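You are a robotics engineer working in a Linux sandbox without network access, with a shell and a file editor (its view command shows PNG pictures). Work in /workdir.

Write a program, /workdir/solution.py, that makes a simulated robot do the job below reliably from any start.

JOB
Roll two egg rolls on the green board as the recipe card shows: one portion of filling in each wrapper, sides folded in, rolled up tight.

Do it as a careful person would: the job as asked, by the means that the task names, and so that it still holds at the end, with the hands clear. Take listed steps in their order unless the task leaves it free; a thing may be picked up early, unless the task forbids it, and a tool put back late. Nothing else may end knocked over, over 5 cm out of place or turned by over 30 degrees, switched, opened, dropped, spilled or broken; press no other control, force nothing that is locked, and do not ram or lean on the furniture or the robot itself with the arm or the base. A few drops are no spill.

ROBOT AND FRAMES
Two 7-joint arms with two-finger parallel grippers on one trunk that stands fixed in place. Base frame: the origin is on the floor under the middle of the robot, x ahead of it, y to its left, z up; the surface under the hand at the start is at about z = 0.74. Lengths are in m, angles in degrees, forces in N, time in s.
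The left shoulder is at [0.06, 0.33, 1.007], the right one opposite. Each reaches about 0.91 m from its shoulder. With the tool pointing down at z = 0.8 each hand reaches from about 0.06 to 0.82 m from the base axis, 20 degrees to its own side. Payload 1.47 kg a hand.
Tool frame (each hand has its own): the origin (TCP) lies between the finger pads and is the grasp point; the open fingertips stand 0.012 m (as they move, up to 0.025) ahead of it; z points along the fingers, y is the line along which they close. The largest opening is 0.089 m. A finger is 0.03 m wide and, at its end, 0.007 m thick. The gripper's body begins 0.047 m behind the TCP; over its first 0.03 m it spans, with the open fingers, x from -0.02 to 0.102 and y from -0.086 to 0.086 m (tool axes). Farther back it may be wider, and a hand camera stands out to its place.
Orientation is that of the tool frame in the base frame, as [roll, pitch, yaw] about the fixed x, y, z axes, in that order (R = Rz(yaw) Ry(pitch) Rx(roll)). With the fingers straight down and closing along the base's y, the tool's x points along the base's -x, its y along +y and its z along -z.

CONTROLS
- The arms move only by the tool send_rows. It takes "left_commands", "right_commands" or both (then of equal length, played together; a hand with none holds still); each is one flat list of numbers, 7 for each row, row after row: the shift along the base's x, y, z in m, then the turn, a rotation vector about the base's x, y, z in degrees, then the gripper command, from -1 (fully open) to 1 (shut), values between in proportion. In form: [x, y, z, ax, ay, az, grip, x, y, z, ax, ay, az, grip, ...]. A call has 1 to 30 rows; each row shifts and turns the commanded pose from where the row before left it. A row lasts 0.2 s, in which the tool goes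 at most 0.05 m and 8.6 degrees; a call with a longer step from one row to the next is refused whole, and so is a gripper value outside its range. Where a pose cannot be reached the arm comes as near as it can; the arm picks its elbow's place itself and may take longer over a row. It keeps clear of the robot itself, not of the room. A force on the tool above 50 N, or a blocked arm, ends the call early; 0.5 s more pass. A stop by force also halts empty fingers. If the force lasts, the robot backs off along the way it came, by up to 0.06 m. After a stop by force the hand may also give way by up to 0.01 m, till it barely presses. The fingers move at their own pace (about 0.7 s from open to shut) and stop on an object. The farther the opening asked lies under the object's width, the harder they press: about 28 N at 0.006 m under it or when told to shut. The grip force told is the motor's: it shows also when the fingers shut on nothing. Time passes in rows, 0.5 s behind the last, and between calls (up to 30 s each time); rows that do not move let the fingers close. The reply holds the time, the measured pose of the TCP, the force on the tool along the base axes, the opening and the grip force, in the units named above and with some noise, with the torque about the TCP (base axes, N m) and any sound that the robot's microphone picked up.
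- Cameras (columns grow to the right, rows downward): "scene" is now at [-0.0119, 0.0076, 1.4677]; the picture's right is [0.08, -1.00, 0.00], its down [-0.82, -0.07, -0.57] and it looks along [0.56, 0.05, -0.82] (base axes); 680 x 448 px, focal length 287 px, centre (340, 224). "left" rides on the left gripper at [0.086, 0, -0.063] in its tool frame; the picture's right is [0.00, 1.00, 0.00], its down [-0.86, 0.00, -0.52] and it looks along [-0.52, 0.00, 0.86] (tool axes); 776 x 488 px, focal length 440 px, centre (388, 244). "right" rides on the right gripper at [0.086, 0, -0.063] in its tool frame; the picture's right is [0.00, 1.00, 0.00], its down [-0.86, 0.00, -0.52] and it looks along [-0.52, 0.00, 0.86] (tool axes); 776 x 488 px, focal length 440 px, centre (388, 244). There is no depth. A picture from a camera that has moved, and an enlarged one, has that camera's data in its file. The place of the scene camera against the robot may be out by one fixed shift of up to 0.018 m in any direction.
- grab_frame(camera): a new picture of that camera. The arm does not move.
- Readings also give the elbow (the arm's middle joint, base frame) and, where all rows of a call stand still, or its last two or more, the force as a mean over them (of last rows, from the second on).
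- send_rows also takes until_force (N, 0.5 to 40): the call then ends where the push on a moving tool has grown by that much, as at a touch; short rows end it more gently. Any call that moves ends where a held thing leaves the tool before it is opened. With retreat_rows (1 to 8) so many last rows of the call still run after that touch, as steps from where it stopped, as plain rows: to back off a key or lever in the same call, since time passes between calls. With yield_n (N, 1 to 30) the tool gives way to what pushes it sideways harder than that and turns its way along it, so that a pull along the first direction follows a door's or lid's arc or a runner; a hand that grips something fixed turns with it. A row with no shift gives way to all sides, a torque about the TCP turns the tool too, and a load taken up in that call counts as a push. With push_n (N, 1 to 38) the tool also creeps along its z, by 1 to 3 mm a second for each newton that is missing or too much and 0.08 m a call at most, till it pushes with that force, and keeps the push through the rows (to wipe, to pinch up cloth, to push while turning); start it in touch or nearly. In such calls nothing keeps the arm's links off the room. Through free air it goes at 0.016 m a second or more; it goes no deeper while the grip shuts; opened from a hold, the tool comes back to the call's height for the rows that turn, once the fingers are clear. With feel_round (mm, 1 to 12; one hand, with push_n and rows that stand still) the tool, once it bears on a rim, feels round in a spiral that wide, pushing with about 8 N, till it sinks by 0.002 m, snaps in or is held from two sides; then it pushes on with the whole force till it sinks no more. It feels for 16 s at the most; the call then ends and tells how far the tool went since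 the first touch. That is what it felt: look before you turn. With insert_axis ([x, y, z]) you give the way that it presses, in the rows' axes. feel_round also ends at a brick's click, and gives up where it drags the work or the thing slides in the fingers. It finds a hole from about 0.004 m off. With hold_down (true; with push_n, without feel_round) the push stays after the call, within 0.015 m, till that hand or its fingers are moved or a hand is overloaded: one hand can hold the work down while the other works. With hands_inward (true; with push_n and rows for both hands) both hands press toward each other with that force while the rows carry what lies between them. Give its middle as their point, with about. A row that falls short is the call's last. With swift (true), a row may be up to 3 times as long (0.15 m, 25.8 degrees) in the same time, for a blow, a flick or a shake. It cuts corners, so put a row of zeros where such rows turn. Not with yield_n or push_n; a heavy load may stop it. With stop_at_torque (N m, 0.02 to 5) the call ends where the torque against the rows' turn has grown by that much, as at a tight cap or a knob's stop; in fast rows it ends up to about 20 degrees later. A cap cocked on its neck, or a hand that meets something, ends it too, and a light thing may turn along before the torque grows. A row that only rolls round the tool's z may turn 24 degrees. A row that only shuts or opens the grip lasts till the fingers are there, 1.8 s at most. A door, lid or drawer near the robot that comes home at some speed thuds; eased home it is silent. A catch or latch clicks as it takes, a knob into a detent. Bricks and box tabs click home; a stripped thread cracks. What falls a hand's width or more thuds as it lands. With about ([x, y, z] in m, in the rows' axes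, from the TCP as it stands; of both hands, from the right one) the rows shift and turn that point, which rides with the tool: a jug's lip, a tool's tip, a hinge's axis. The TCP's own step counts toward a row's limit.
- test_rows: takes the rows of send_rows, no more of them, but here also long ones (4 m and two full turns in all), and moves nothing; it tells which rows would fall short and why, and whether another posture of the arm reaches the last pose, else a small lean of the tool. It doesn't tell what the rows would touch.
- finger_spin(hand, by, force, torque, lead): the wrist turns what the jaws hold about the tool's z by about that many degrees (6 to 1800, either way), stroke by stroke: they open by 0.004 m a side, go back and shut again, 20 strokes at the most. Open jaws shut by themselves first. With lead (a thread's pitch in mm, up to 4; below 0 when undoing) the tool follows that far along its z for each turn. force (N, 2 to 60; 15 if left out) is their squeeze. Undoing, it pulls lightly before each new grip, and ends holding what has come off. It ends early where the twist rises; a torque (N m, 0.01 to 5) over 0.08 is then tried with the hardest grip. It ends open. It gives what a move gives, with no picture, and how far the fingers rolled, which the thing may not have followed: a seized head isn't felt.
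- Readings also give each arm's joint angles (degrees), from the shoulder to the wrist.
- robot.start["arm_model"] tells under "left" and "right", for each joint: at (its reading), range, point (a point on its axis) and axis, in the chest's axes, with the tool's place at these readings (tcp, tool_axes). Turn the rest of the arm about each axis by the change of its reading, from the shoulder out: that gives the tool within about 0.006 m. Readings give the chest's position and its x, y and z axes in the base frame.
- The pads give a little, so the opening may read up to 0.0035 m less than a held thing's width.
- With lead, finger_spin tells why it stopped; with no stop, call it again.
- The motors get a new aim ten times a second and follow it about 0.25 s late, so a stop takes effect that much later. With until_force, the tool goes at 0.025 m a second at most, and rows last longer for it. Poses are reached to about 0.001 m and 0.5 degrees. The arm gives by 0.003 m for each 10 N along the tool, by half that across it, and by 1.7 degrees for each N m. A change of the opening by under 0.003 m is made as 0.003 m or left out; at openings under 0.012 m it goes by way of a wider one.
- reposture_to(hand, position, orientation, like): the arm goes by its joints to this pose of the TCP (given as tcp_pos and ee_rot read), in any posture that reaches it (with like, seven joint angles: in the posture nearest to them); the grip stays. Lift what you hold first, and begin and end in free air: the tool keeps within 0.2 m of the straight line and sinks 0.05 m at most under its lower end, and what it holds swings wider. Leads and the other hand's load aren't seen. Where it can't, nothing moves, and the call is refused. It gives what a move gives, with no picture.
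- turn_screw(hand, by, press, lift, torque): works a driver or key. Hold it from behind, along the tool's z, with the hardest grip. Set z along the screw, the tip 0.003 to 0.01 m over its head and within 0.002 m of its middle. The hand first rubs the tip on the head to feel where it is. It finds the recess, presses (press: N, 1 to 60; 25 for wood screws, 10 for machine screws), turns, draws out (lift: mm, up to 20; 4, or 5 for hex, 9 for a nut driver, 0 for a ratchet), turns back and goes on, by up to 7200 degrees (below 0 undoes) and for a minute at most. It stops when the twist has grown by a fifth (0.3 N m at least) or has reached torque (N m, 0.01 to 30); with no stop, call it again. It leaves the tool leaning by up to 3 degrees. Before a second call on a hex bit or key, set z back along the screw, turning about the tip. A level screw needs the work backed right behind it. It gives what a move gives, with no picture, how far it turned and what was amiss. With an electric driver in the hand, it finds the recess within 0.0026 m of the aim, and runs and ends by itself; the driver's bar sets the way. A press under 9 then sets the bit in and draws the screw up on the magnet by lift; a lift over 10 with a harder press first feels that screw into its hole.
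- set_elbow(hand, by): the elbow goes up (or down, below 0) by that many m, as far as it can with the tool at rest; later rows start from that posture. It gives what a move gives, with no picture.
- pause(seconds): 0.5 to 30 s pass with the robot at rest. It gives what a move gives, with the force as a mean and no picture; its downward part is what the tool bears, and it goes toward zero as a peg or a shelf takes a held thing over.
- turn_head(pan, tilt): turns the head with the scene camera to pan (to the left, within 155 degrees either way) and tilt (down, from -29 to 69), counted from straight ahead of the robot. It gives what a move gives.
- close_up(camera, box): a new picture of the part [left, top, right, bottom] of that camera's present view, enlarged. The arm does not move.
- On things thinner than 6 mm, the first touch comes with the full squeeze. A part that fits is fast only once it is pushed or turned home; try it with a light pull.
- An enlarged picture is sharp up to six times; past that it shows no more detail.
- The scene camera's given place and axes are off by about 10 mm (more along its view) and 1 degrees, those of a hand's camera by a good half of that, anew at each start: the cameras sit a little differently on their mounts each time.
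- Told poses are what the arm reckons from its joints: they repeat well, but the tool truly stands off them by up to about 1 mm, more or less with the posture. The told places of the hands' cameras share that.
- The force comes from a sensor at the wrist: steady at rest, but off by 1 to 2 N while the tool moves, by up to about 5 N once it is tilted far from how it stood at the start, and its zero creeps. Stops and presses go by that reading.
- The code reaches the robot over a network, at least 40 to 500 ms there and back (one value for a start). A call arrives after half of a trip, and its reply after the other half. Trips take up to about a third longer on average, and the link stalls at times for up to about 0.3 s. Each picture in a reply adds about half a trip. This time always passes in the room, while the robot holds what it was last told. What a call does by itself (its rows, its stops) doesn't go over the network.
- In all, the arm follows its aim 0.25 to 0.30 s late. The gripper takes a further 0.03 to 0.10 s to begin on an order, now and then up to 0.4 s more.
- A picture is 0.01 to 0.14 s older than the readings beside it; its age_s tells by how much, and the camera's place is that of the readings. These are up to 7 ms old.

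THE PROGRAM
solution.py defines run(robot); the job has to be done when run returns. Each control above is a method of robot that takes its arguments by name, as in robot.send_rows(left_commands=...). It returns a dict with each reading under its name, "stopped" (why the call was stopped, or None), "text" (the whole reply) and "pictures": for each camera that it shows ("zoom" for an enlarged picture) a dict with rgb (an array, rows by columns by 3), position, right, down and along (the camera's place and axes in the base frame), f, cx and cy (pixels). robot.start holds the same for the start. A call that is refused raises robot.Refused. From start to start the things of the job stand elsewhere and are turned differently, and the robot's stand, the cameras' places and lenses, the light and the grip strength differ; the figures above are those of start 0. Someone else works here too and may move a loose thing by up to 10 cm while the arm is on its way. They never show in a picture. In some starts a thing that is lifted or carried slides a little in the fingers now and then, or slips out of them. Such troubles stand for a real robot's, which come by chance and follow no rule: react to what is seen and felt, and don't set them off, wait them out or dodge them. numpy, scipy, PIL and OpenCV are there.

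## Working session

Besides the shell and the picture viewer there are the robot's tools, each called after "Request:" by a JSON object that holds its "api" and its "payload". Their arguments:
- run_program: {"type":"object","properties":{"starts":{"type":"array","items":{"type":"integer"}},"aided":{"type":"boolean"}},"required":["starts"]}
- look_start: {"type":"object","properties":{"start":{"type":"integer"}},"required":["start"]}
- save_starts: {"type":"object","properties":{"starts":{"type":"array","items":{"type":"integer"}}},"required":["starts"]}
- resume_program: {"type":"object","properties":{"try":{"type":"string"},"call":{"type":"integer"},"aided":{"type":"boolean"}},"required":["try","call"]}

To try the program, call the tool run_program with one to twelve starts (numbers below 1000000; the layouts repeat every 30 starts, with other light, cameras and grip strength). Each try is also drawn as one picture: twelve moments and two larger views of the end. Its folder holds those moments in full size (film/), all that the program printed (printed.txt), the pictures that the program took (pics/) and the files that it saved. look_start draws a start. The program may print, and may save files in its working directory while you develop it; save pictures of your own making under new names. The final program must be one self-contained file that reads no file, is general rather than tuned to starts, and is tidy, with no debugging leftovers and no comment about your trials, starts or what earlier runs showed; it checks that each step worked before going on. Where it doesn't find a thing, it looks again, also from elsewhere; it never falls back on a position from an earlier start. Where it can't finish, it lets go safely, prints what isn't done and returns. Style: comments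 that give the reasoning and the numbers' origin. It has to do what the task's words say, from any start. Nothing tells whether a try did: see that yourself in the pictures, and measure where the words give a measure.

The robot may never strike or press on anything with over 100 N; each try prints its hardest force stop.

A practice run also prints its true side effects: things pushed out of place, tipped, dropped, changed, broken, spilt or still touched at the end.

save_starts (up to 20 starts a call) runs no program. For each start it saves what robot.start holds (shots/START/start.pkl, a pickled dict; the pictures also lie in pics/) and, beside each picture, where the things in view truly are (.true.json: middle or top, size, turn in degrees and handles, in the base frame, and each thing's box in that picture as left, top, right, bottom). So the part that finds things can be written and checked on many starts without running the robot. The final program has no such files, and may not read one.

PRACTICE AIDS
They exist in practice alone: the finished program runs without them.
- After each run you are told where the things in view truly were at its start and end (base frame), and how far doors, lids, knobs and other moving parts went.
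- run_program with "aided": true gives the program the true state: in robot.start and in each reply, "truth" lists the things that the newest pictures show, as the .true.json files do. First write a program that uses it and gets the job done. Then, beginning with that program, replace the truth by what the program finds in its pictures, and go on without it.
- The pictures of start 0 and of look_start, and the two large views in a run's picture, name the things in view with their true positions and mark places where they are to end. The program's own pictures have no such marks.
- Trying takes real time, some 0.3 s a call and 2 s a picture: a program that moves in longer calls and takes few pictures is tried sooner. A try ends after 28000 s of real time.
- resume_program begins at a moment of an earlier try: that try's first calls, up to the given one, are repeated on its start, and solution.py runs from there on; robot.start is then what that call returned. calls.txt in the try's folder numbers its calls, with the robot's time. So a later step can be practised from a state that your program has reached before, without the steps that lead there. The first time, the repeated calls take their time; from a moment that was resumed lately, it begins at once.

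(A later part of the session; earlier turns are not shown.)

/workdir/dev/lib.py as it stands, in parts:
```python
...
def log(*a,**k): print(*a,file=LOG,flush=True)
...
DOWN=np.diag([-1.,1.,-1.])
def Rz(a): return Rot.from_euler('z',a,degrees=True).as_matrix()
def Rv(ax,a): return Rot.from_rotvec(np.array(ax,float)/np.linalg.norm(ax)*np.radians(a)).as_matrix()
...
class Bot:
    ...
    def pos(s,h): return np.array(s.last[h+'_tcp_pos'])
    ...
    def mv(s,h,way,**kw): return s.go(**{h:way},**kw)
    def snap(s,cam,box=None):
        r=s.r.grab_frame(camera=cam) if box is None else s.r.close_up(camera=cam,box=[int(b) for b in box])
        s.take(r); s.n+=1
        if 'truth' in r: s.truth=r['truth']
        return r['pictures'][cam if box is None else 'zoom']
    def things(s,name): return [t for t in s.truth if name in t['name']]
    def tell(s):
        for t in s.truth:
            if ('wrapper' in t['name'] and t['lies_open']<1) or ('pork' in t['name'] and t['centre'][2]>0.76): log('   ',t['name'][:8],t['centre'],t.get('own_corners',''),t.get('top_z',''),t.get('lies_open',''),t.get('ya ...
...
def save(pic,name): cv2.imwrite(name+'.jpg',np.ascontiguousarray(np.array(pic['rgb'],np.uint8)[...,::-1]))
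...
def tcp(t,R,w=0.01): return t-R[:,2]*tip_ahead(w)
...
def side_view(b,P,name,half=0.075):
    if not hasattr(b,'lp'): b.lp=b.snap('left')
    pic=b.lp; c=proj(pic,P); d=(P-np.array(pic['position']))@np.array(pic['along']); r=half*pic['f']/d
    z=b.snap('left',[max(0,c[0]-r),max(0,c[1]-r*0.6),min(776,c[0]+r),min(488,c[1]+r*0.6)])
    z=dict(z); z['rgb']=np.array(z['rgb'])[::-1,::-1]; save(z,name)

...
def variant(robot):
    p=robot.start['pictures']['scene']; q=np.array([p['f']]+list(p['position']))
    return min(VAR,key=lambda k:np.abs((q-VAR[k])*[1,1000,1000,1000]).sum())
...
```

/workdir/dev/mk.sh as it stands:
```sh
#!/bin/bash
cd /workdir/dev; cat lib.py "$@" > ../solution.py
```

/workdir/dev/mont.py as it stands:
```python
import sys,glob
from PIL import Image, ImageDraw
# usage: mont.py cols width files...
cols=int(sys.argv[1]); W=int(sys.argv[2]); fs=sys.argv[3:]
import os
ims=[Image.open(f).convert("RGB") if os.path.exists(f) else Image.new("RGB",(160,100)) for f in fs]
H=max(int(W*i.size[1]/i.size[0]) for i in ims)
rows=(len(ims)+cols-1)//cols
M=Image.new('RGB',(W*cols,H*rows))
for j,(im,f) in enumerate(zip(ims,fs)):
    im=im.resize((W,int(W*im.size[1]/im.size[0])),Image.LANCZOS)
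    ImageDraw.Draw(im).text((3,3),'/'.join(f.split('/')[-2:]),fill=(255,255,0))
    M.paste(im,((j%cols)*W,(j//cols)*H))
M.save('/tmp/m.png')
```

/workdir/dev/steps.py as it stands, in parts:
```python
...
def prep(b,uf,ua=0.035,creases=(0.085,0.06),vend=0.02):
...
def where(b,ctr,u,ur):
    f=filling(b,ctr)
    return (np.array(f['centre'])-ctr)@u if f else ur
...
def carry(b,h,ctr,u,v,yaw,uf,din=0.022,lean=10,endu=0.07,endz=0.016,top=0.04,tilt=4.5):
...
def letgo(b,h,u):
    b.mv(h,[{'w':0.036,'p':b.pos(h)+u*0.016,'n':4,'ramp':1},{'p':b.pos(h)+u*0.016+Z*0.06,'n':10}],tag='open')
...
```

Request:
{"api": "run_program", "payload": {"starts": [7,37,67,97,127,157,187,217,247], "aided": true}}

```text
start 7: the program ran to its end; ended at 134 s after 73 calls; force stops 0; side effects: none; picture: runs/016_start7/film.png
truly, at the start (base frame, m): square wrapper middle [0.482, 0.239, 0.753], its own corners [[0.375, 0.348, 0.753], [0.373, 0.133, 0.753], [0.588, 0.13, 0.753], [0.59, 0.345, 0.753]], 100% lying open; square wrapper middle [0.479, -0.011, 0.753], its own corners [[0.373, 0.098, 0.753], [0.371, -0.117, 0.753], [0.586, -0.12, 0.753], [0.588, 0.095, 0.753]], 100% lying open; pork filling portion middle [0.499, -0.268, 0.756], turned -78.0 degrees; pork filling portion middle [0.568, -0.253, 0.756], turned -78.0 degrees; square filling dish middle [0.534, -0.261, 0.746], turned -78.0 degrees; green rolling board middle [0.481, 0.114, 0.746], turned -91.0 degrees; mini egg roll middle [0.51, -0.51, 0.757], turned 0.0 degrees; mini egg roll middle [0.39, -0.51, 0.757], turned 0.0 degrees; mini egg roll middle [0.51, -0.562, 0.757], turned 0.0 degrees; recipe card middle [0.783, 0.137, 0.873], turned -86.0 degrees; mini egg roll middle [0.39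, -0.562, 0.757], turned 0.0 degrees; small baking sheet middle [0.45, -0.588, 0.745], turned -90.0 degrees; mini egg roll middle [0.51, -0.614, 0.757], turned 0.0 degrees; mini egg roll middle [0.39, -0.614, 0.757], turned 0.0 degrees
truly, at the end (base frame, m): square wrapper middle [0.482, 0.239, 0.753], its own corners [[0.375, 0.348, 0.753], [0.373, 0.133, 0.753], [0.588, 0.13, 0.753], [0.59, 0.345, 0.753]], 100% lying open; square wrapper middle [0.62, -0.013, 0.759], its own corners [[0.643, -0.007, 0.753], [0.642, -0.03, 0.752], [0.678, -0.015, 0.743], [0.678, -0.017, 0.745]], 28% lying open; pork filling portion middle [0.568, -0.254, 0.756], turned -78.0 degrees; green rolling board middle [0.481, 0.114, 0.746], turned -91.0 degrees; recipe card middle [0.783, 0.137, 0.873], turned -86.0 degrees; square filling dish middle [0.534, -0.261, 0.746], turned -78.0 degrees

start 37: the program ran to its end; ended at 131 s after 73 calls; force stops 0; side effects: none; picture: runs/016_start37/film.png
truly, at the start (base frame, m): square wrapper middle [0.482, 0.239, 0.753], its own corners [[0.375, 0.348, 0.753], [0.373, 0.133, 0.753], [0.588, 0.13, 0.753], [0.59, 0.345, 0.753]], 100% lying open; square wrapper middle [0.479, -0.011, 0.753], its own corners [[0.373, 0.098, 0.753], [0.371, -0.117, 0.753], [0.586, -0.12, 0.753], [0.588, 0.095, 0.753]], 100% lying open; pork filling portion middle [0.499, -0.268, 0.756], turned -78.0 degrees; pork filling portion middle [0.568, -0.253, 0.756], turned -78.0 degrees; green rolling board middle [0.481, 0.114, 0.746], turned -91.0 degrees; square filling dish middle [0.534, -0.261, 0.746], turned -78.0 degrees; recipe card middle [0.783, 0.137, 0.873], turned -86.0 degrees
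truly, at the end (base frame, m): square wrapper middle [0.482, 0.239, 0.753], its own corners [[0.375, 0.348, 0.753], [0.373, 0.133, 0.753], [0.588, 0.13, 0.753], [0.59, 0.345, 0.753]], 100% lying open; square wrapper middle [0.618, -0.017, 0.756], its own corners [[0.531, -0.022, 0.77], [0.561, -0.029, 0.762], [0.692, 0.0, 0.743], [0.698, -0.01, 0.746]], 39% lying open; pork filling portion middle [0.596, -0.022, 0.765], turned -77.0 degrees; pork filling portion middle [0.568, -0.253, 0.756], turned -78.0 degrees; green rolling board middle [0.481, 0.114, 0.746], turned -91.0 degrees; recipe card middle [0.783, 0.137, 0.873], turned -86.0 degrees; square filling dish middle [0.534, -0.261, 0.746], turned -78.0 degrees

start 67: the program ran to its end; ended at 133 s after 68 calls; force stops 0; side effects: none; picture: runs/016_start67/film.png
truly, at the start (base frame, m): square wrapper middle [0.482, 0.239, 0.753], its own corners [[0.375, 0.348, 0.753], [0.373, 0.133, 0.753], [0.588, 0.13, 0.753], [0.59, 0.345, 0.753]], 100% lying open; square wrapper middle [0.479, -0.011, 0.753], its own corners [[0.373, 0.098, 0.753], [0.371, -0.117, 0.753], [0.586, -0.12, 0.753], [0.588, 0.095, 0.753]], 100% lying open; pork filling portion middle [0.499, -0.268, 0.756], turned -78.0 degrees; pork filling portion middle [0.568, -0.253, 0.756], turned -78.0 degrees; square filling dish middle [0.534, -0.261, 0.746], turned -78.0 degrees; green rolling board middle [0.481, 0.114, 0.746], turned -91.0 degrees; mini egg roll middle [0.39, -0.51, 0.757], turned 0.0 degrees; recipe card middle [0.783, 0.137, 0.873], turned -86.0 degrees; mini egg roll middle [0.51, -0.51, 0.757], turned 0.0 degrees
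truly, at the end (base frame, m): square wrapper middle [0.482, 0.239, 0.753], its own corners [[0.375, 0.348, 0.753], [0.373, 0.133, 0.753], [0.588, 0.13, 0.753], [0.59, 0.345, 0.753]], 100% lying open; square wrapper middle [0.539, -0.009, 0.764], its own corners [[0.576, 0.013, 0.764], [0.555, -0.007, 0.761], [0.595, -0.014, 0.755], [0.595, -0.014, 0.756]], 25% lying open; pork filling portion middle [0.568, -0.253, 0.756], turned -78.0 degrees; green rolling board middle [0.481, 0.114, 0.746], turned -91.0 degrees; square filling dish middle [0.534, -0.261, 0.746], turned -78.0 degrees; recipe card middle [0.783, 0.137, 0.873], turned -86.0 degrees

start 97: the program ran to its end; ended at 124 s after 73 calls; force stops 0; side effects: none; picture: runs/016_start97/film.png
truly, at the start (base frame, m): square wrapper middle [0.482, 0.239, 0.753], its own corners [[0.375, 0.348, 0.753], [0.373, 0.133, 0.753], [0.588, 0.13, 0.753], [0.59, 0.345, 0.753]], 100% lying open; square wrapper middle [0.479, -0.011, 0.753], its own corners [[0.373, 0.098, 0.753], [0.371, -0.117, 0.753], [0.586, -0.12, 0.753], [0.588, 0.095, 0.753]], 100% lying open; pork filling portion middle [0.499, -0.268, 0.756], turned -78.0 degrees; pork filling portion middle [0.568, -0.253, 0.756], turned -78.0 degrees; green rolling board middle [0.481, 0.114, 0.746], turned -91.0 degrees; square filling dish middle [0.534, -0.261, 0.746], turned -78.0 degrees; mini egg roll middle [0.39, -0.51, 0.757], turned 0.0 degrees; mini egg roll middle [0.51, -0.51, 0.757], turned 0.0 degrees; recipe card middle [0.783, 0.137, 0.873], turned -86.0 degrees; mini egg roll middle [0.39, -0.562, 0.757], turned 0.0 degrees; mini egg roll middle [0.51, -0.562, 0.757], turned 0.0 degrees; small baking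 sheet middle [0.45, -0.588, 0.745], turned -90.0 degrees; mini egg roll middle [0.39, -0.614, 0.757], turned 0.0 degrees; mini egg roll middle [0.51, -0.614, 0.757], turned 0.0 degrees
truly, at the end (base frame, m): square wrapper middle [0.482, 0.239, 0.753], its own corners [[0.375, 0.348, 0.753], [0.373, 0.133, 0.753], [0.588, 0.13, 0.753], [0.59, 0.345, 0.753]], 100% lying open; square wrapper middle [0.533, -0.008, 0.764], its own corners [[0.555, 0.034, 0.779], [0.572, -0.072, 0.77], [0.591, -0.01, 0.755], [0.588, -0.014, 0.756]], 29% lying open; pork filling portion middle [0.568, -0.253, 0.756], turned -78.0 degrees; green rolling board middle [0.481, 0.114, 0.746], turned -91.0 degrees; square filling dish middle [0.534, -0.261, 0.746], turned -78.0 degrees; recipe card middle [0.783, 0.137, 0.873], turned -86.0 degrees

start 127: the program ran to its end; ended at 121 s after 70 calls; force stops 0; side effects: none; picture: runs/016_start127/film.png
truly, at the start (base frame, m): square wrapper middle [0.482, 0.239, 0.753], its own corners [[0.375, 0.348, 0.753], [0.373, 0.133, 0.753], [0.588, 0.13, 0.753], [0.59, 0.345, 0.753]], 100% lying open; square wrapper middle [0.479, -0.011, 0.753], its own corners [[0.373, 0.098, 0.753], [0.371, -0.117, 0.753], [0.586, -0.12, 0.753], [0.588, 0.095, 0.753]], 100% lying open; pork filling portion middle [0.499, -0.268, 0.756], turned -78.0 degrees; pork filling portion middle [0.568, -0.253, 0.756], turned -78.0 degrees; square filling dish middle [0.534, -0.261, 0.746], turned -78.0 degrees; green rolling board middle [0.481, 0.114, 0.746], turned -91.0 degrees; mini egg roll middle [0.51, -0.51, 0.757], turned 0.0 degrees; mini egg roll middle [0.39, -0.51, 0.757], turned 0.0 degrees; mini egg roll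 middle [0.51, -0.562, 0.757], turned 0.0 degrees; mini egg roll middle [0.39, -0.562, 0.757], turned 0.0 degrees
truly, at the end (base frame, m): square wrapper middle [0.482, 0.239, 0.753], its own corners [[0.375, 0.348, 0.753], [0.373, 0.133, 0.753], [0.588, 0.13, 0.753], [0.59, 0.345, 0.753]], 100% lying open; square wrapper middle [0.52, -0.013, 0.761], its own corners [[0.528, 0.032, 0.759], [0.5, -0.084, 0.778], [0.601, -0.012, 0.755], [0.607, -0.01, 0.755]], 36% lying open; pork filling portion middle [0.509, -0.011, 0.768], turned -79.0 degrees; pork filling portion middle [0.568, -0.253, 0.756], turned -78.0 degrees; green rolling board middle [0.481, 0.114, 0.746], turned -91.0 degrees; square filling dish middle [0.534, -0.261, 0.746], turned -78.0 degrees; recipe card middle [0.783, 0.137, 0.873], turned -86.0 degrees

start 157: the program ran to its end; ended at 126 s after 70 calls; force stops 0; side effects: none; picture: runs/016_start157/film.png
truly, at the start (base frame, m): square wrapper middle [0.482, 0.239, 0.753], its own corners [[0.375, 0.348, 0.753], [0.373, 0.133, 0.753], [0.588, 0.13, 0.753], [0.59, 0.345, 0.753]], 100% lying open; square wrapper middle [0.479, -0.011, 0.753], its own corners [[0.373, 0.098, 0.753], [0.371, -0.117, 0.753], [0.586, -0.12, 0.753], [0.588, 0.095, 0.753]], 100% lying open; pork filling portion middle [0.499, -0.268, 0.756], turned -78.0 degrees; pork filling portion middle [0.568, -0.253, 0.756], turned -78.0 degrees; green rolling board middle [0.481, 0.114, 0.746], turned -91.0 degrees; square filling dish middle [0.534, -0.261, 0.746], turned -78.0 degrees; recipe card middle [0.783, 0.137, 0.873], turned -86.0 degrees; mini egg roll middle [0.39, -0.51, 0.757], turned 0.0 degrees; mini egg roll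 middle [0.51, -0.51, 0.757], turned 0.0 degrees
truly, at the end (base frame, m): square wrapper middle [0.482, 0.239, 0.753], its own corners [[0.375, 0.348, 0.753], [0.373, 0.133, 0.753], [0.588, 0.13, 0.753], [0.59, 0.345, 0.753]], 100% lying open; square wrapper middle [0.591, -0.018, 0.755], its own corners [[0.524, -0.021, 0.777], [0.497, -0.046, 0.78], [0.689, -0.026, 0.743], [0.692, -0.03, 0.745]], 50% lying open; pork filling portion middle [0.534, -0.011, 0.765], turned -103.0 degrees; pork filling portion middle [0.568, -0.253, 0.756], turned -78.0 degrees; green rolling board middle [0.481, 0.114, 0.746], turned -91.0 degrees; square filling dish middle [0.534, -0.261, 0.746], turned -78.0 degrees; recipe card middle [0.783, 0.137, 0.873], turned -86.0 degrees

start 187: the program ran to its end; ended at 119 s after 70 calls; force stops 0; side effects: none; picture: runs/016_start187/film.png
truly, at the start (base frame, m): square wrapper middle [0.482, 0.239, 0.753], its own corners [[0.375, 0.348, 0.753], [0.373, 0.133, 0.753], [0.588, 0.13, 0.753], [0.59, 0.345, 0.753]], 100% lying open; square wrapper middle [0.479, -0.011, 0.753], its own corners [[0.373, 0.098, 0.753], [0.371, -0.117, 0.753], [0.586, -0.12, 0.753], [0.588, 0.095, 0.753]], 100% lying open; pork filling portion middle [0.499, -0.268, 0.756], turned -78.0 degrees; pork filling portion middle [0.568, -0.253, 0.756], turned -78.0 degrees; square filling dish middle [0.534, -0.261, 0.746], turned -78.0 degrees; green rolling board middle [0.481, 0.114, 0.746], turned -91.0 degrees; mini egg roll middle [0.51, -0.51, 0.757], turned 0.0 degrees; mini egg roll middle [0.39, -0.51, 0.757], turned 0.0 degrees; recipe card middle [0.783, 0.137, 0.873], turned -86.0 degrees; mini egg roll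 middle [0.51, -0.562, 0.757], turned 0.0 degrees; mini egg roll middle [0.39, -0.562, 0.757], turned 0.0 degrees; small baking sheet middle [0.45, -0.588, 0.745], turned -90.0 degrees
truly, at the end (base frame, m): square wrapper middle [0.482, 0.239, 0.753], its own corners [[0.376, 0.348, 0.753], [0.373, 0.133, 0.753], [0.588, 0.13, 0.753], [0.59, 0.345, 0.753]], 100% lying open; square wrapper middle [0.534, -0.015, 0.766], its own corners [[0.545, 0.052, 0.753], [0.557, -0.106, 0.759], [0.58, -0.008, 0.755], [0.589, -0.009, 0.756]], 26% lying open; pork filling portion middle [0.568, -0.253, 0.756], turned -78.0 degrees; green rolling board middle [0.481, 0.114, 0.746], turned -91.0 degrees; square filling dish middle [0.534, -0.261, 0.746], turned -78.0 degrees; recipe card middle [0.783, 0.137, 0.873], turned -86.0 degrees

start 217: the program ran to its end; ended at 121 s after 73 calls; force stops 0; side effects: none; picture: runs/016_start217/film.png
truly, at the start (base frame, m): square wrapper middle [0.482, 0.239, 0.753], its own corners [[0.375, 0.348, 0.753], [0.373, 0.133, 0.753], [0.588, 0.13, 0.753], [0.59, 0.345, 0.753]], 100% lying open; square wrapper middle [0.479, -0.011, 0.753], its own corners [[0.373, 0.098, 0.753], [0.371, -0.117, 0.753], [0.586, -0.12, 0.753], [0.588, 0.095, 0.753]], 100% lying open; pork filling portion middle [0.499, -0.268, 0.756], turned -78.0 degrees; pork filling portion middle [0.568, -0.253, 0.756], turned -78.0 degrees; green rolling board middle [0.481, 0.114, 0.746], turned -91.0 degrees; square filling dish middle [0.534, -0.261, 0.746], turned -78.0 degrees; recipe card middle [0.783, 0.137, 0.873], turned -86.0 degrees; mini egg roll middle [0.39, -0.51, 0.757], turned 0.0 degrees; mini egg roll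 middle [0.51, -0.51, 0.757], turned 0.0 degrees
truly, at the end (base frame, m): square wrapper middle [0.482, 0.239, 0.753], its own corners [[0.375, 0.348, 0.753], [0.373, 0.133, 0.753], [0.588, 0.13, 0.753], [0.59, 0.345, 0.753]], 100% lying open; square wrapper middle [0.588, -0.02, 0.755], its own corners [[0.493, 0.022, 0.789], [0.481, -0.032, 0.78], [0.682, -0.026, 0.743], [0.694, -0.02, 0.743]], 54% lying open; pork filling portion middle [0.546, -0.017, 0.766], turned -94.0 degrees; pork filling portion middle [0.568, -0.253, 0.756], turned -78.0 degrees; green rolling board middle [0.481, 0.114, 0.746], turned -91.0 degrees; recipe card middle [0.783, 0.137, 0.873], turned -86.0 degrees; square filling dish middle [0.534, -0.261, 0.746], turned -78.0 degrees

start 247: the program ran to its end; ended at 137 s after 73 calls; force stops 0; side effects: none; picture: runs/016_start247/film.png
truly, at the start (base frame, m): square wrapper middle [0.482, 0.239, 0.753], its own corners [[0.375, 0.348, 0.753], [0.373, 0.133, 0.753], [0.588, 0.13, 0.753], [0.59, 0.345, 0.753]], 100% lying open; square wrapper middle [0.479, -0.011, 0.753], its own corners [[0.373, 0.098, 0.753], [0.371, -0.117, 0.753], [0.586, -0.12, 0.753], [0.588, 0.095, 0.753]], 100% lying open; pork filling portion middle [0.499, -0.268, 0.756], turned -78.0 degrees; pork filling portion middle [0.568, -0.253, 0.756], turned -78.0 degrees; green rolling board middle [0.481, 0.114, 0.746], turned -91.0 degrees; square filling dish middle [0.534, -0.261, 0.746], turned -78.0 degrees; recipe card middle [0.783, 0.137, 0.873], turned -86.0 degrees
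truly, at the end (base frame, m): square wrapper middle [0.482, 0.239, 0.753], its own corners [[0.375, 0.348, 0.753], [0.373, 0.133, 0.753], [0.588, 0.13, 0.753], [0.59, 0.345, 0.753]], 100% lying open; square wrapper middle [0.593, -0.028, 0.761], its own corners [[0.623, -0.002, 0.773], [0.6, -0.074, 0.762], [0.657, -0.016, 0.743], [0.658, -0.019, 0.746]], 29% lying open; pork filling portion middle [0.568, -0.253, 0.756], turned -78.0 degrees; green rolling board middle [0.481, 0.114, 0.746], turned -91.0 degrees; recipe card middle [0.783, 0.137, 0.873], turned -86.0 degrees; square filling dish middle [0.534, -0.261, 0.746], turned -78.0 degrees
```

```bash
cd /workdir/runs; python3 ../dev/mont.py 8 250 $(for s in 7 37 67 97 127 157 187 217 247; do for n in c0 f2 g1 g2 g9 t h9 t2; do echo 016_start$s/$n.jpg; done; done); for s in 7 37 67 97 127 157 187 217 247; do echo -n "== $s: "; grep -E 'pork|sweep|clamp' 016_start$s/log.txt | awk '/sweep/{match($0,/w=[0-9.]+/); printf "%s ",substr($0,RSTART,RLENGTH)} /clamp/{match($0,/g=[0-9.]+/); printf "%s ",substr($0,RSTART,RLENGTH)} /pork/{printf "%s%s ",$3,$NF}' | sed 's/\[0\.//g'; echo; done
```

```text
== 7: w=0.0029 441,1 w=0.0029 442,0 442,0 w=0.004 5,177 494,162 494,161 513,148 548,147 577,148 574,165 574,165 574,166 579,153 593,149 605,148 601,165 601,165 
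== 37: w=0.0027 441,1 w=0.0027 441,0 441,0 w=0.0039 507,121 477,1 478,2 511,2 549,1 577,1 578,1 578,1 578,1 584,19 593,33 605,32 596,1 596,1 
== 67: w=0.0028 441,1 w=0.0028 442,0 442,0 w=0.004 502,176 495,158 497,162 g=0.3 496,160 495,158 496,162 495,159 496,160 515,145 534,94 547,53 527,128 527,128 
== 97: w=0.0027 441,1 w=0.0027 442,0 442,0 w=0.004 498,178 496,175 497,178 g=0.2 497,176 497,178 498,179 507,162 507,162 507,162 507,163 524,110 542,52 554,6 522,131 522,131 
== 127: w=0.0027 412,1 w=0.0031 409,1 41,1 w=0.0 417,66 417,66 417,66 436,6 456,32 471,99 469,96 469,96 471,87 493,151 511,150 526,104 509,177 509,177 
== 157: w=0.0027 418,1 w=0.0027 418,0 418,0 w=0.0 422,28 422,28 422,27 439,28 471,31 497,31 489,1 489,1 49,2 513,33 546,40 561,101 534,1 534,1 
== 187: w=0.0028 422,1 w=0.0032 421,0 421,1 w=0.0032 483,147 48,159 48,159 g=0.0 479,161 481,156 483,151 491,151 489,155 489,155 49,155 507,105 526,48 535,11 523,63 523,63 
== 217: w=0.0032 43,21 w=0.0032 425,29 425,31 w=0.0 441,31 441,31 441,31 g=0.0 441,31 441,31 441,31 451,31 451,31 451,31 45,30 481,32 517,32 546,33 546,30 546,30 
== 247: w=0.0028 432,1 w=0.0028 433,0 433,0 w=0.0036 494,168 486,169 487,170 505,135 523,84 535,24 495,171 495,171 495,170 52,146 551,145 58,145 576,170 576,170 
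```

View /tmp/m.png

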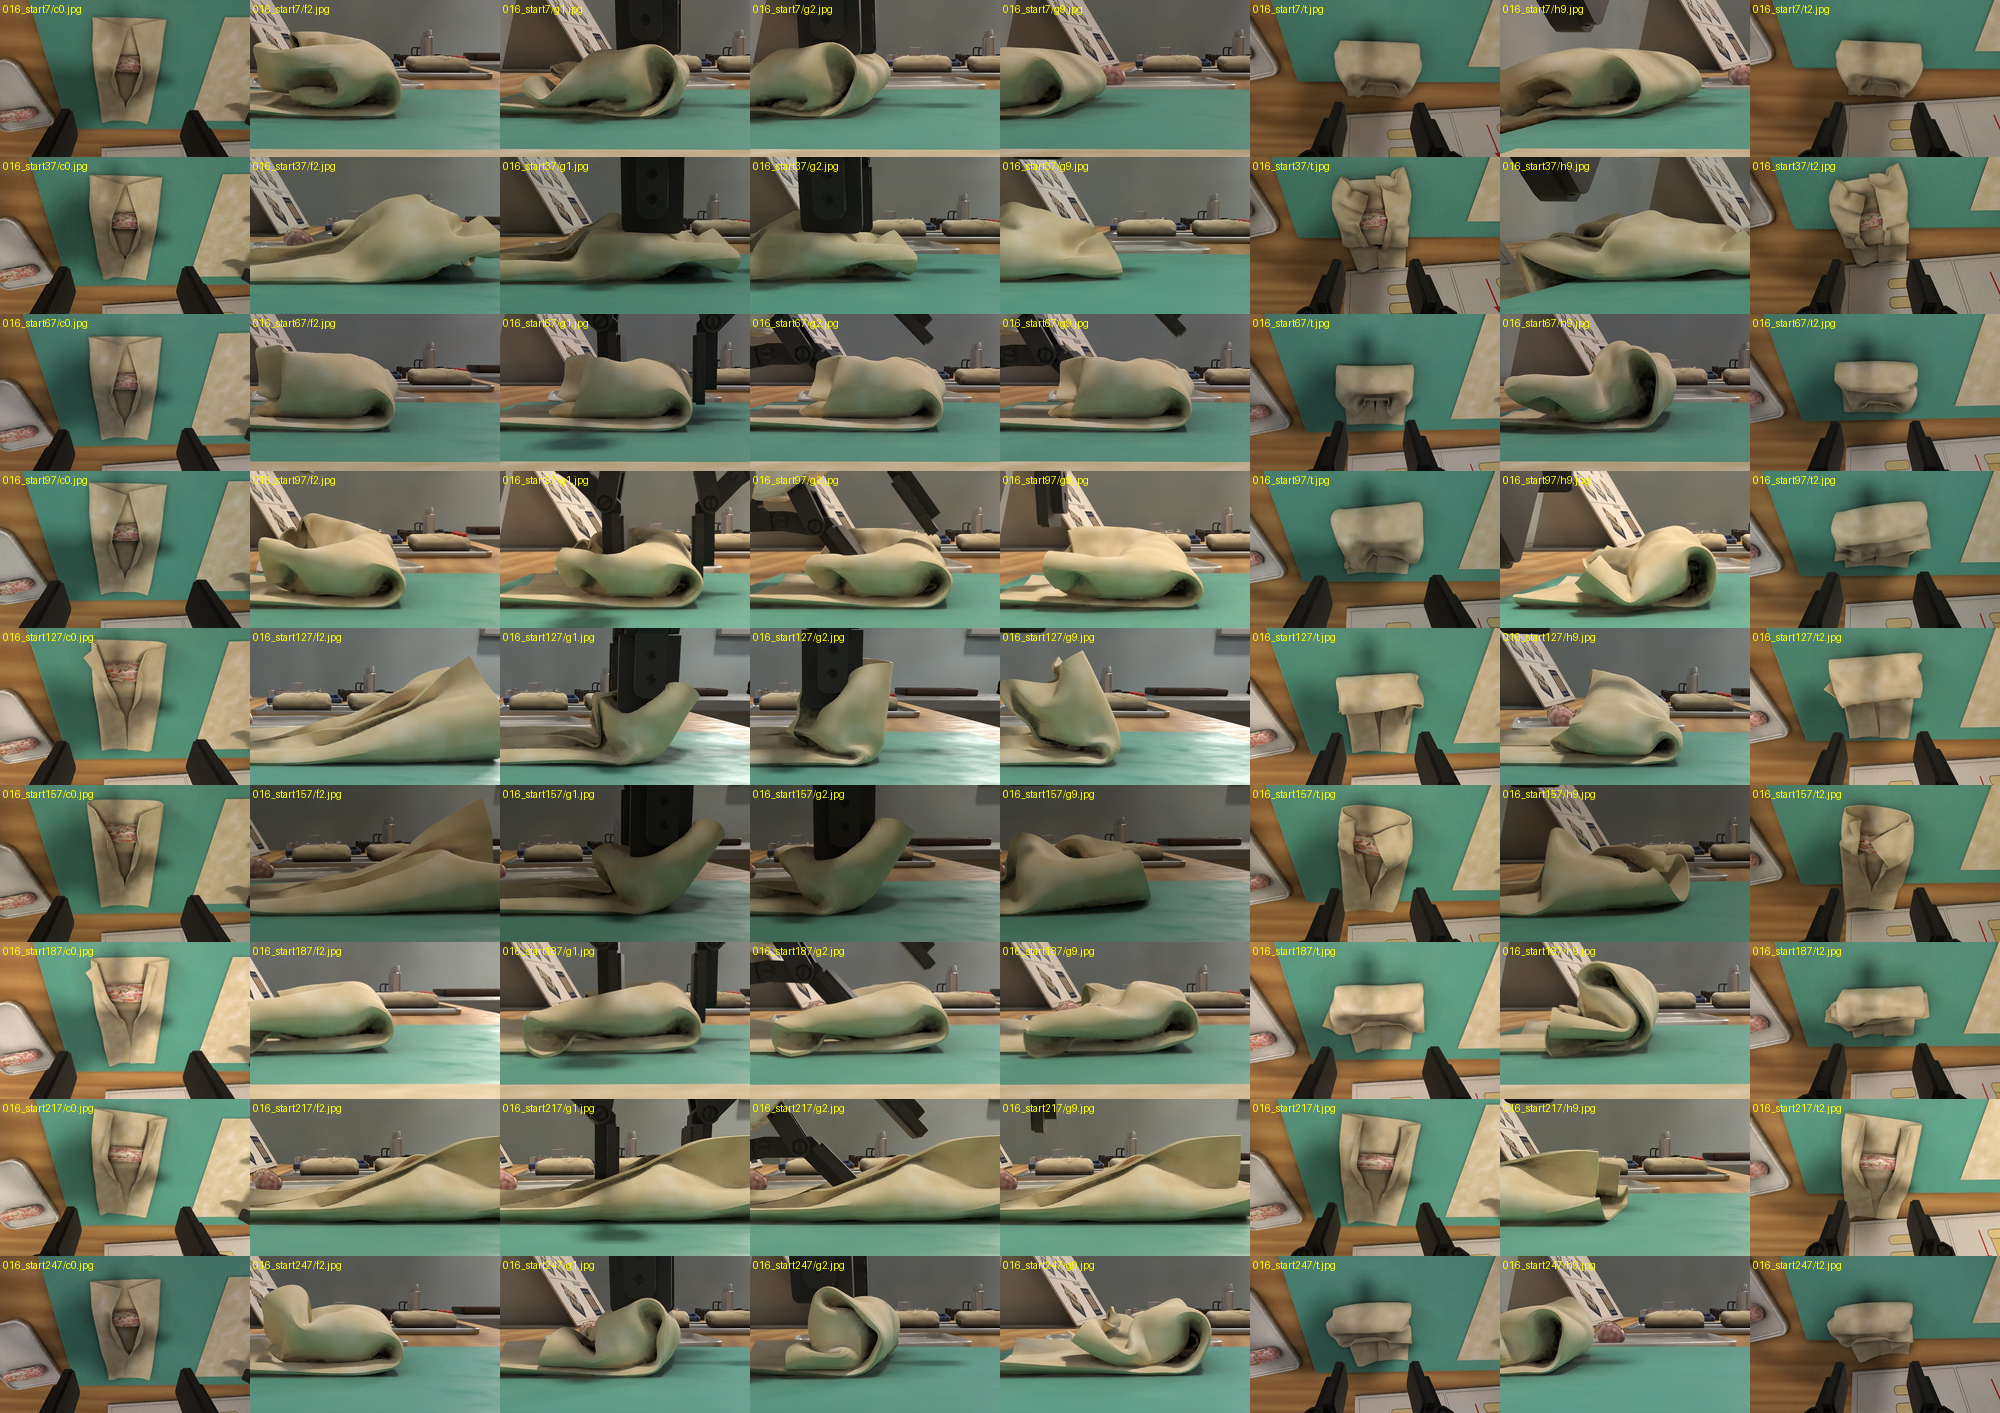

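```bash
cd /workdir/runs; python3 ../dev/mont.py 5 400 016_start247/{f2,g1,g2,g3,g9}.jpg $(for s in 67 97 187; do for n in h0 h1 h2 h3 h9; do echo 016_start$s/$n.jpg; done; done) 016_start127/{g3,g9,h1,h3,h9}.jpg
```

```text
(no output)
```

View /tmp/m.png

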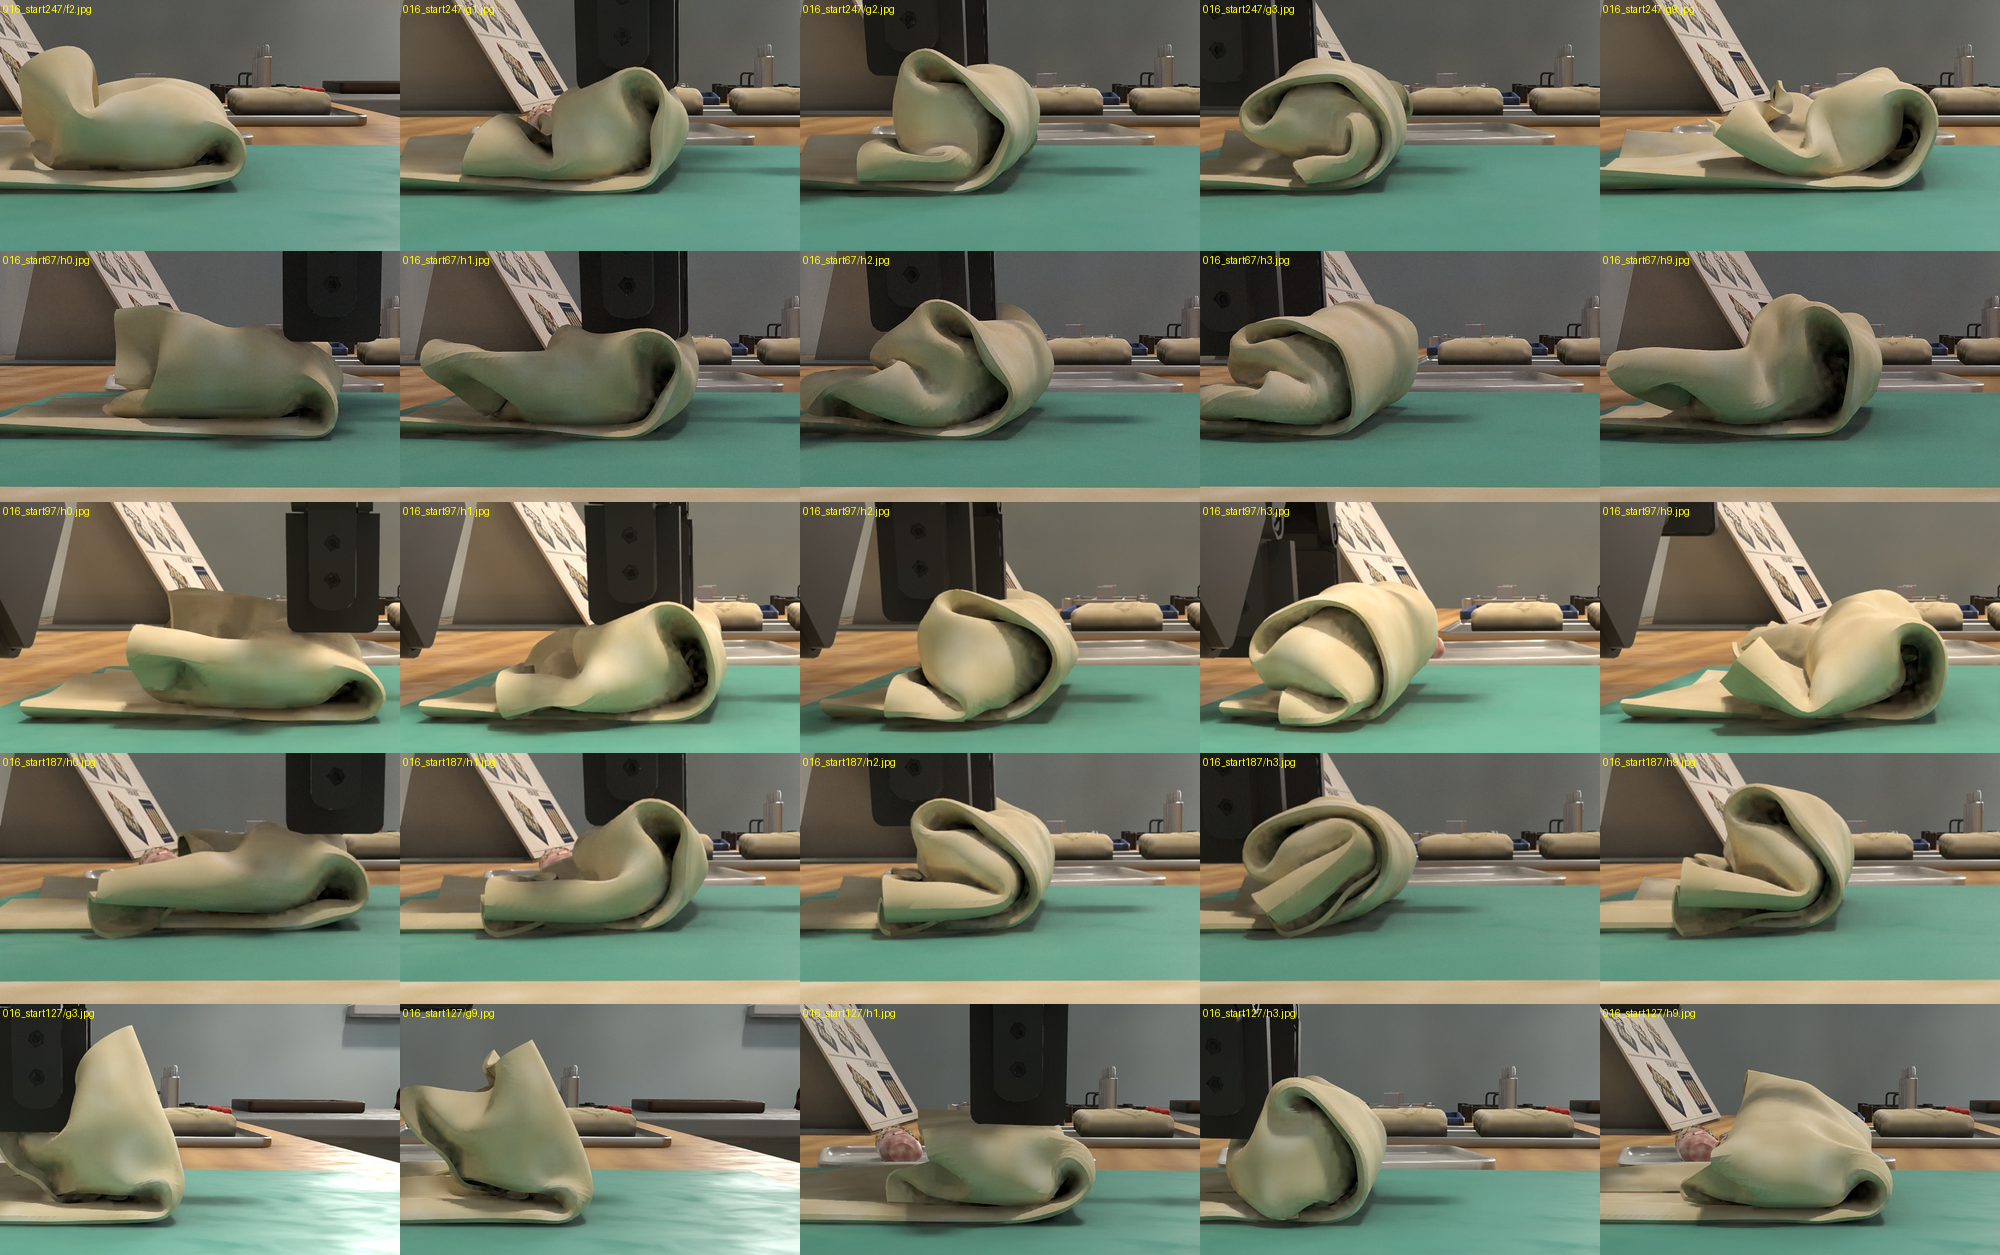

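```bash
cd /workdir/dev; cat >> steps.py <<'E'

def squeeze(b,h,ctr,u,v,yaw,ur,name,w0=0.058,w1=0.034,far=0.026,ztip=0.010):
    R0=Rz(yaw-90)@DOWN; P=ctr+u*(ur+0.02)+Z*0.02
    pose=lambda a,z,w: {'p':tcp(ctr+u*a+Z*z,R0,w),'R':R0,'w':w}
    off=far-w0/2
    b.mv(h,[pose(ur+off,0.075,w0),pose(ur+off,0.05,w0),dict(pose(ur+off,ztip,w0),step=0.006)],tag='down')
    b.mv(h,[pose(ur+off*(1-k/5),ztip,w0+(w1-w0)*k/5) for k in range(1,6)],tag='clamp'); side_view(b,P,name+'1'); b.tell()
    b.mv(h,[{'w':w1+0.012,'n':2},{'p':b.pos(h)+Z*0.06,'n':8}],tag='open'); side_view(b,P,name+'9'); b.tell()
    return where(b,ctr,u,ur)
def plank(b,h,ctr,u,v,yaw,ur,name,F=8,lam=12,psi=45,gap=0.006,r=0.018,a0=0,a1=60,ztop=0.036,limit=1,parts=4):
    ps=np.radians(psi); la=np.radians(lam)
    e=0.030*np.cos(ps)+0.007*np.sin(ps); D=(e+gap)/np.sin(ps); w=D-0.007; L=2*e+gap-0.004
    R=Rv(v,lam)@Rz(yaw-psi)@DOWN; t=np.array([np.cos(la),-np.sin(la)])
    pts=[]
    def add(adv,a,s): pts.append(np.r_[np.array([adv+r*np.sin(a),r*(np.cos(a)-1)])+(s-L/2)*t,adv])
    a0=min(np.radians(a0),la)
    for a in np.linspace(a0,la,4)[:-1]: add(r*(a-a0),a,0)
    for s in np.linspace(0,L,33): add(r*(la-a0)+s,la,s)
    for a in np.linspace(la,np.radians(a1),10)[1:]: add(r*(a-a0)+L,a,L)
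    pts=[p for p in pts if p[2]<=limit]
    t0=ctr+u*(ur+pts[0][0])+Z*pts[0][1]
    b.mv(h,[{'p':tcp(t0+Z*0.08,R,w),'R':R,'w':w},{'p':tcp(t0+Z*(ztop+0.008),R,w),'step':0.015}],tag='over')
    b.mv(h,{'p':b.pos(h)-Z*0.022,'n':6},until_force=2.5,tag='touch')
    b.mv(h,{'n':3},push_n=F,tag='press'); P=ctr+u*(ur+0.04)+Z*0.02
    side_view(b,P,name+'0'); b.tell()
    cuts=np.linspace(0,len(pts)-1,parts+1).astype(int)
    for i in range(parts):
        p=b.pos(h); q=pts[cuts[i]]
        b.mv(h,[{'p':p+u*(x[0]-q[0])+Z*(x[1]-q[1])} for x in pts[cuts[i]+1:cuts[i+1]+1]],push_n=F,tag='roll'); side_view(b,P,name+str(i+1)); b.tell()
    b.mv(h,{'p':b.pos(h)+Z*0.045+u*0.008,'n':8},tag='up'); side_view(b,P,name+'9'); b.tell()
    return where(b,ctr,u,ur+pts[-1][2])
def far_edge(b,ctr,u):
    W=min(b.things('wrapper'),key=lambda t:np.linalg.norm(np.array(t['centre'])-ctr))
    return (np.array(W['own_corners'])[2:].mean(0)-ctr)@u
E
cat > e13.py <<'E'
def run(robot):
    b=Bot(robot); k=variant(robot)
    df,lam,psi,F,pre={0:(.053,12,45,8,0),1:(.053,12,45,8,1),2:(.053,0,45,8,1),3:(.053,20,35,5,0),4:(.060,12,45,8,1),5:(.060,20,35,10,0),6:(.069,12,45,8,1),7:(.050,12,35,8,0),8:(.056,12,60,8,0)}[k]
    uf=df-0.1075; cre=df>0.058
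    ctr,u,v,yaw,h=prep(b,uf,ua=0.04,creases=(0.085-uf,0.06,-0.097-uf) if cre else (0.085-uf,0.07),vend=0.016)
    uf=where(b,ctr,u,uf); P=ctr+u*(uf+0.045)+Z*0.02
    carry(b,h,ctr,u,v,yaw,uf,din=0.026 if cre else 0.022,endu=0.092 if cre else 0.088,endz=0.010 if cre else 0.016,tilt=4.5 if cre else 3,top=0.04)
    side_view(b,P,'f1'); b.tell()
    letgo(b,h,u); side_view(b,P,'f2'); b.tell(); ur=where(b,ctr,u,uf+0.055)
    if ur<uf+0.035: return
    if pre: ur=squeeze(b,h,ctr,u,v,yaw,ur,'q')
    ur=plank(b,h,ctr,u,v,yaw,ur,'g',F=F,lam=lam,psi=psi)
    b.mv(h,{'p':ctr+Z*0.14+u*ur,'R':Rz(yaw)@DOWN}); save(b.snap(h),'t'); b.tell()
    ur=plank(b,h,ctr,u,v,yaw,ur,'h',F=F,lam=lam,psi=psi,ztop=0.04,limit=max(0.02,far_edge(b,ctr,u)+0.003-ur))
    b.mv(h,{'p':ctr+Z*0.14+u*ur,'R':Rz(yaw)@DOWN}); save(b.snap(h),'t2'); b.tell()
E
./mk.sh steps.py e13.py
cat > /workdir/dev/trk.sh <<'E'
#!/bin/bash
# usage: trk.sh run starts...
r=$1; shift
for s in "$@"; do echo -n "== $s: "; grep -E 'pork|sweep|clamp|roll\]|\[up|\[open' /workdir/runs/${r}_start$s/log.txt | awk '/sweep/{match($0,/w=[0-9.]+/); printf "%s ",substr($0,RSTART,RLENGTH)} /clamp/{match($0,/g=[0-9.]+/); printf "%s ",substr($0,RSTART,RLENGTH)} /\[up|\[open/{if(f)printf "| "} /pork/{f=1;printf "%s%s ",$3,$NF}' | sed 's/\[0\.//g'; echo; done
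E
chmod +x /workdir/dev/trk.sh
```

```text
(no output)
```

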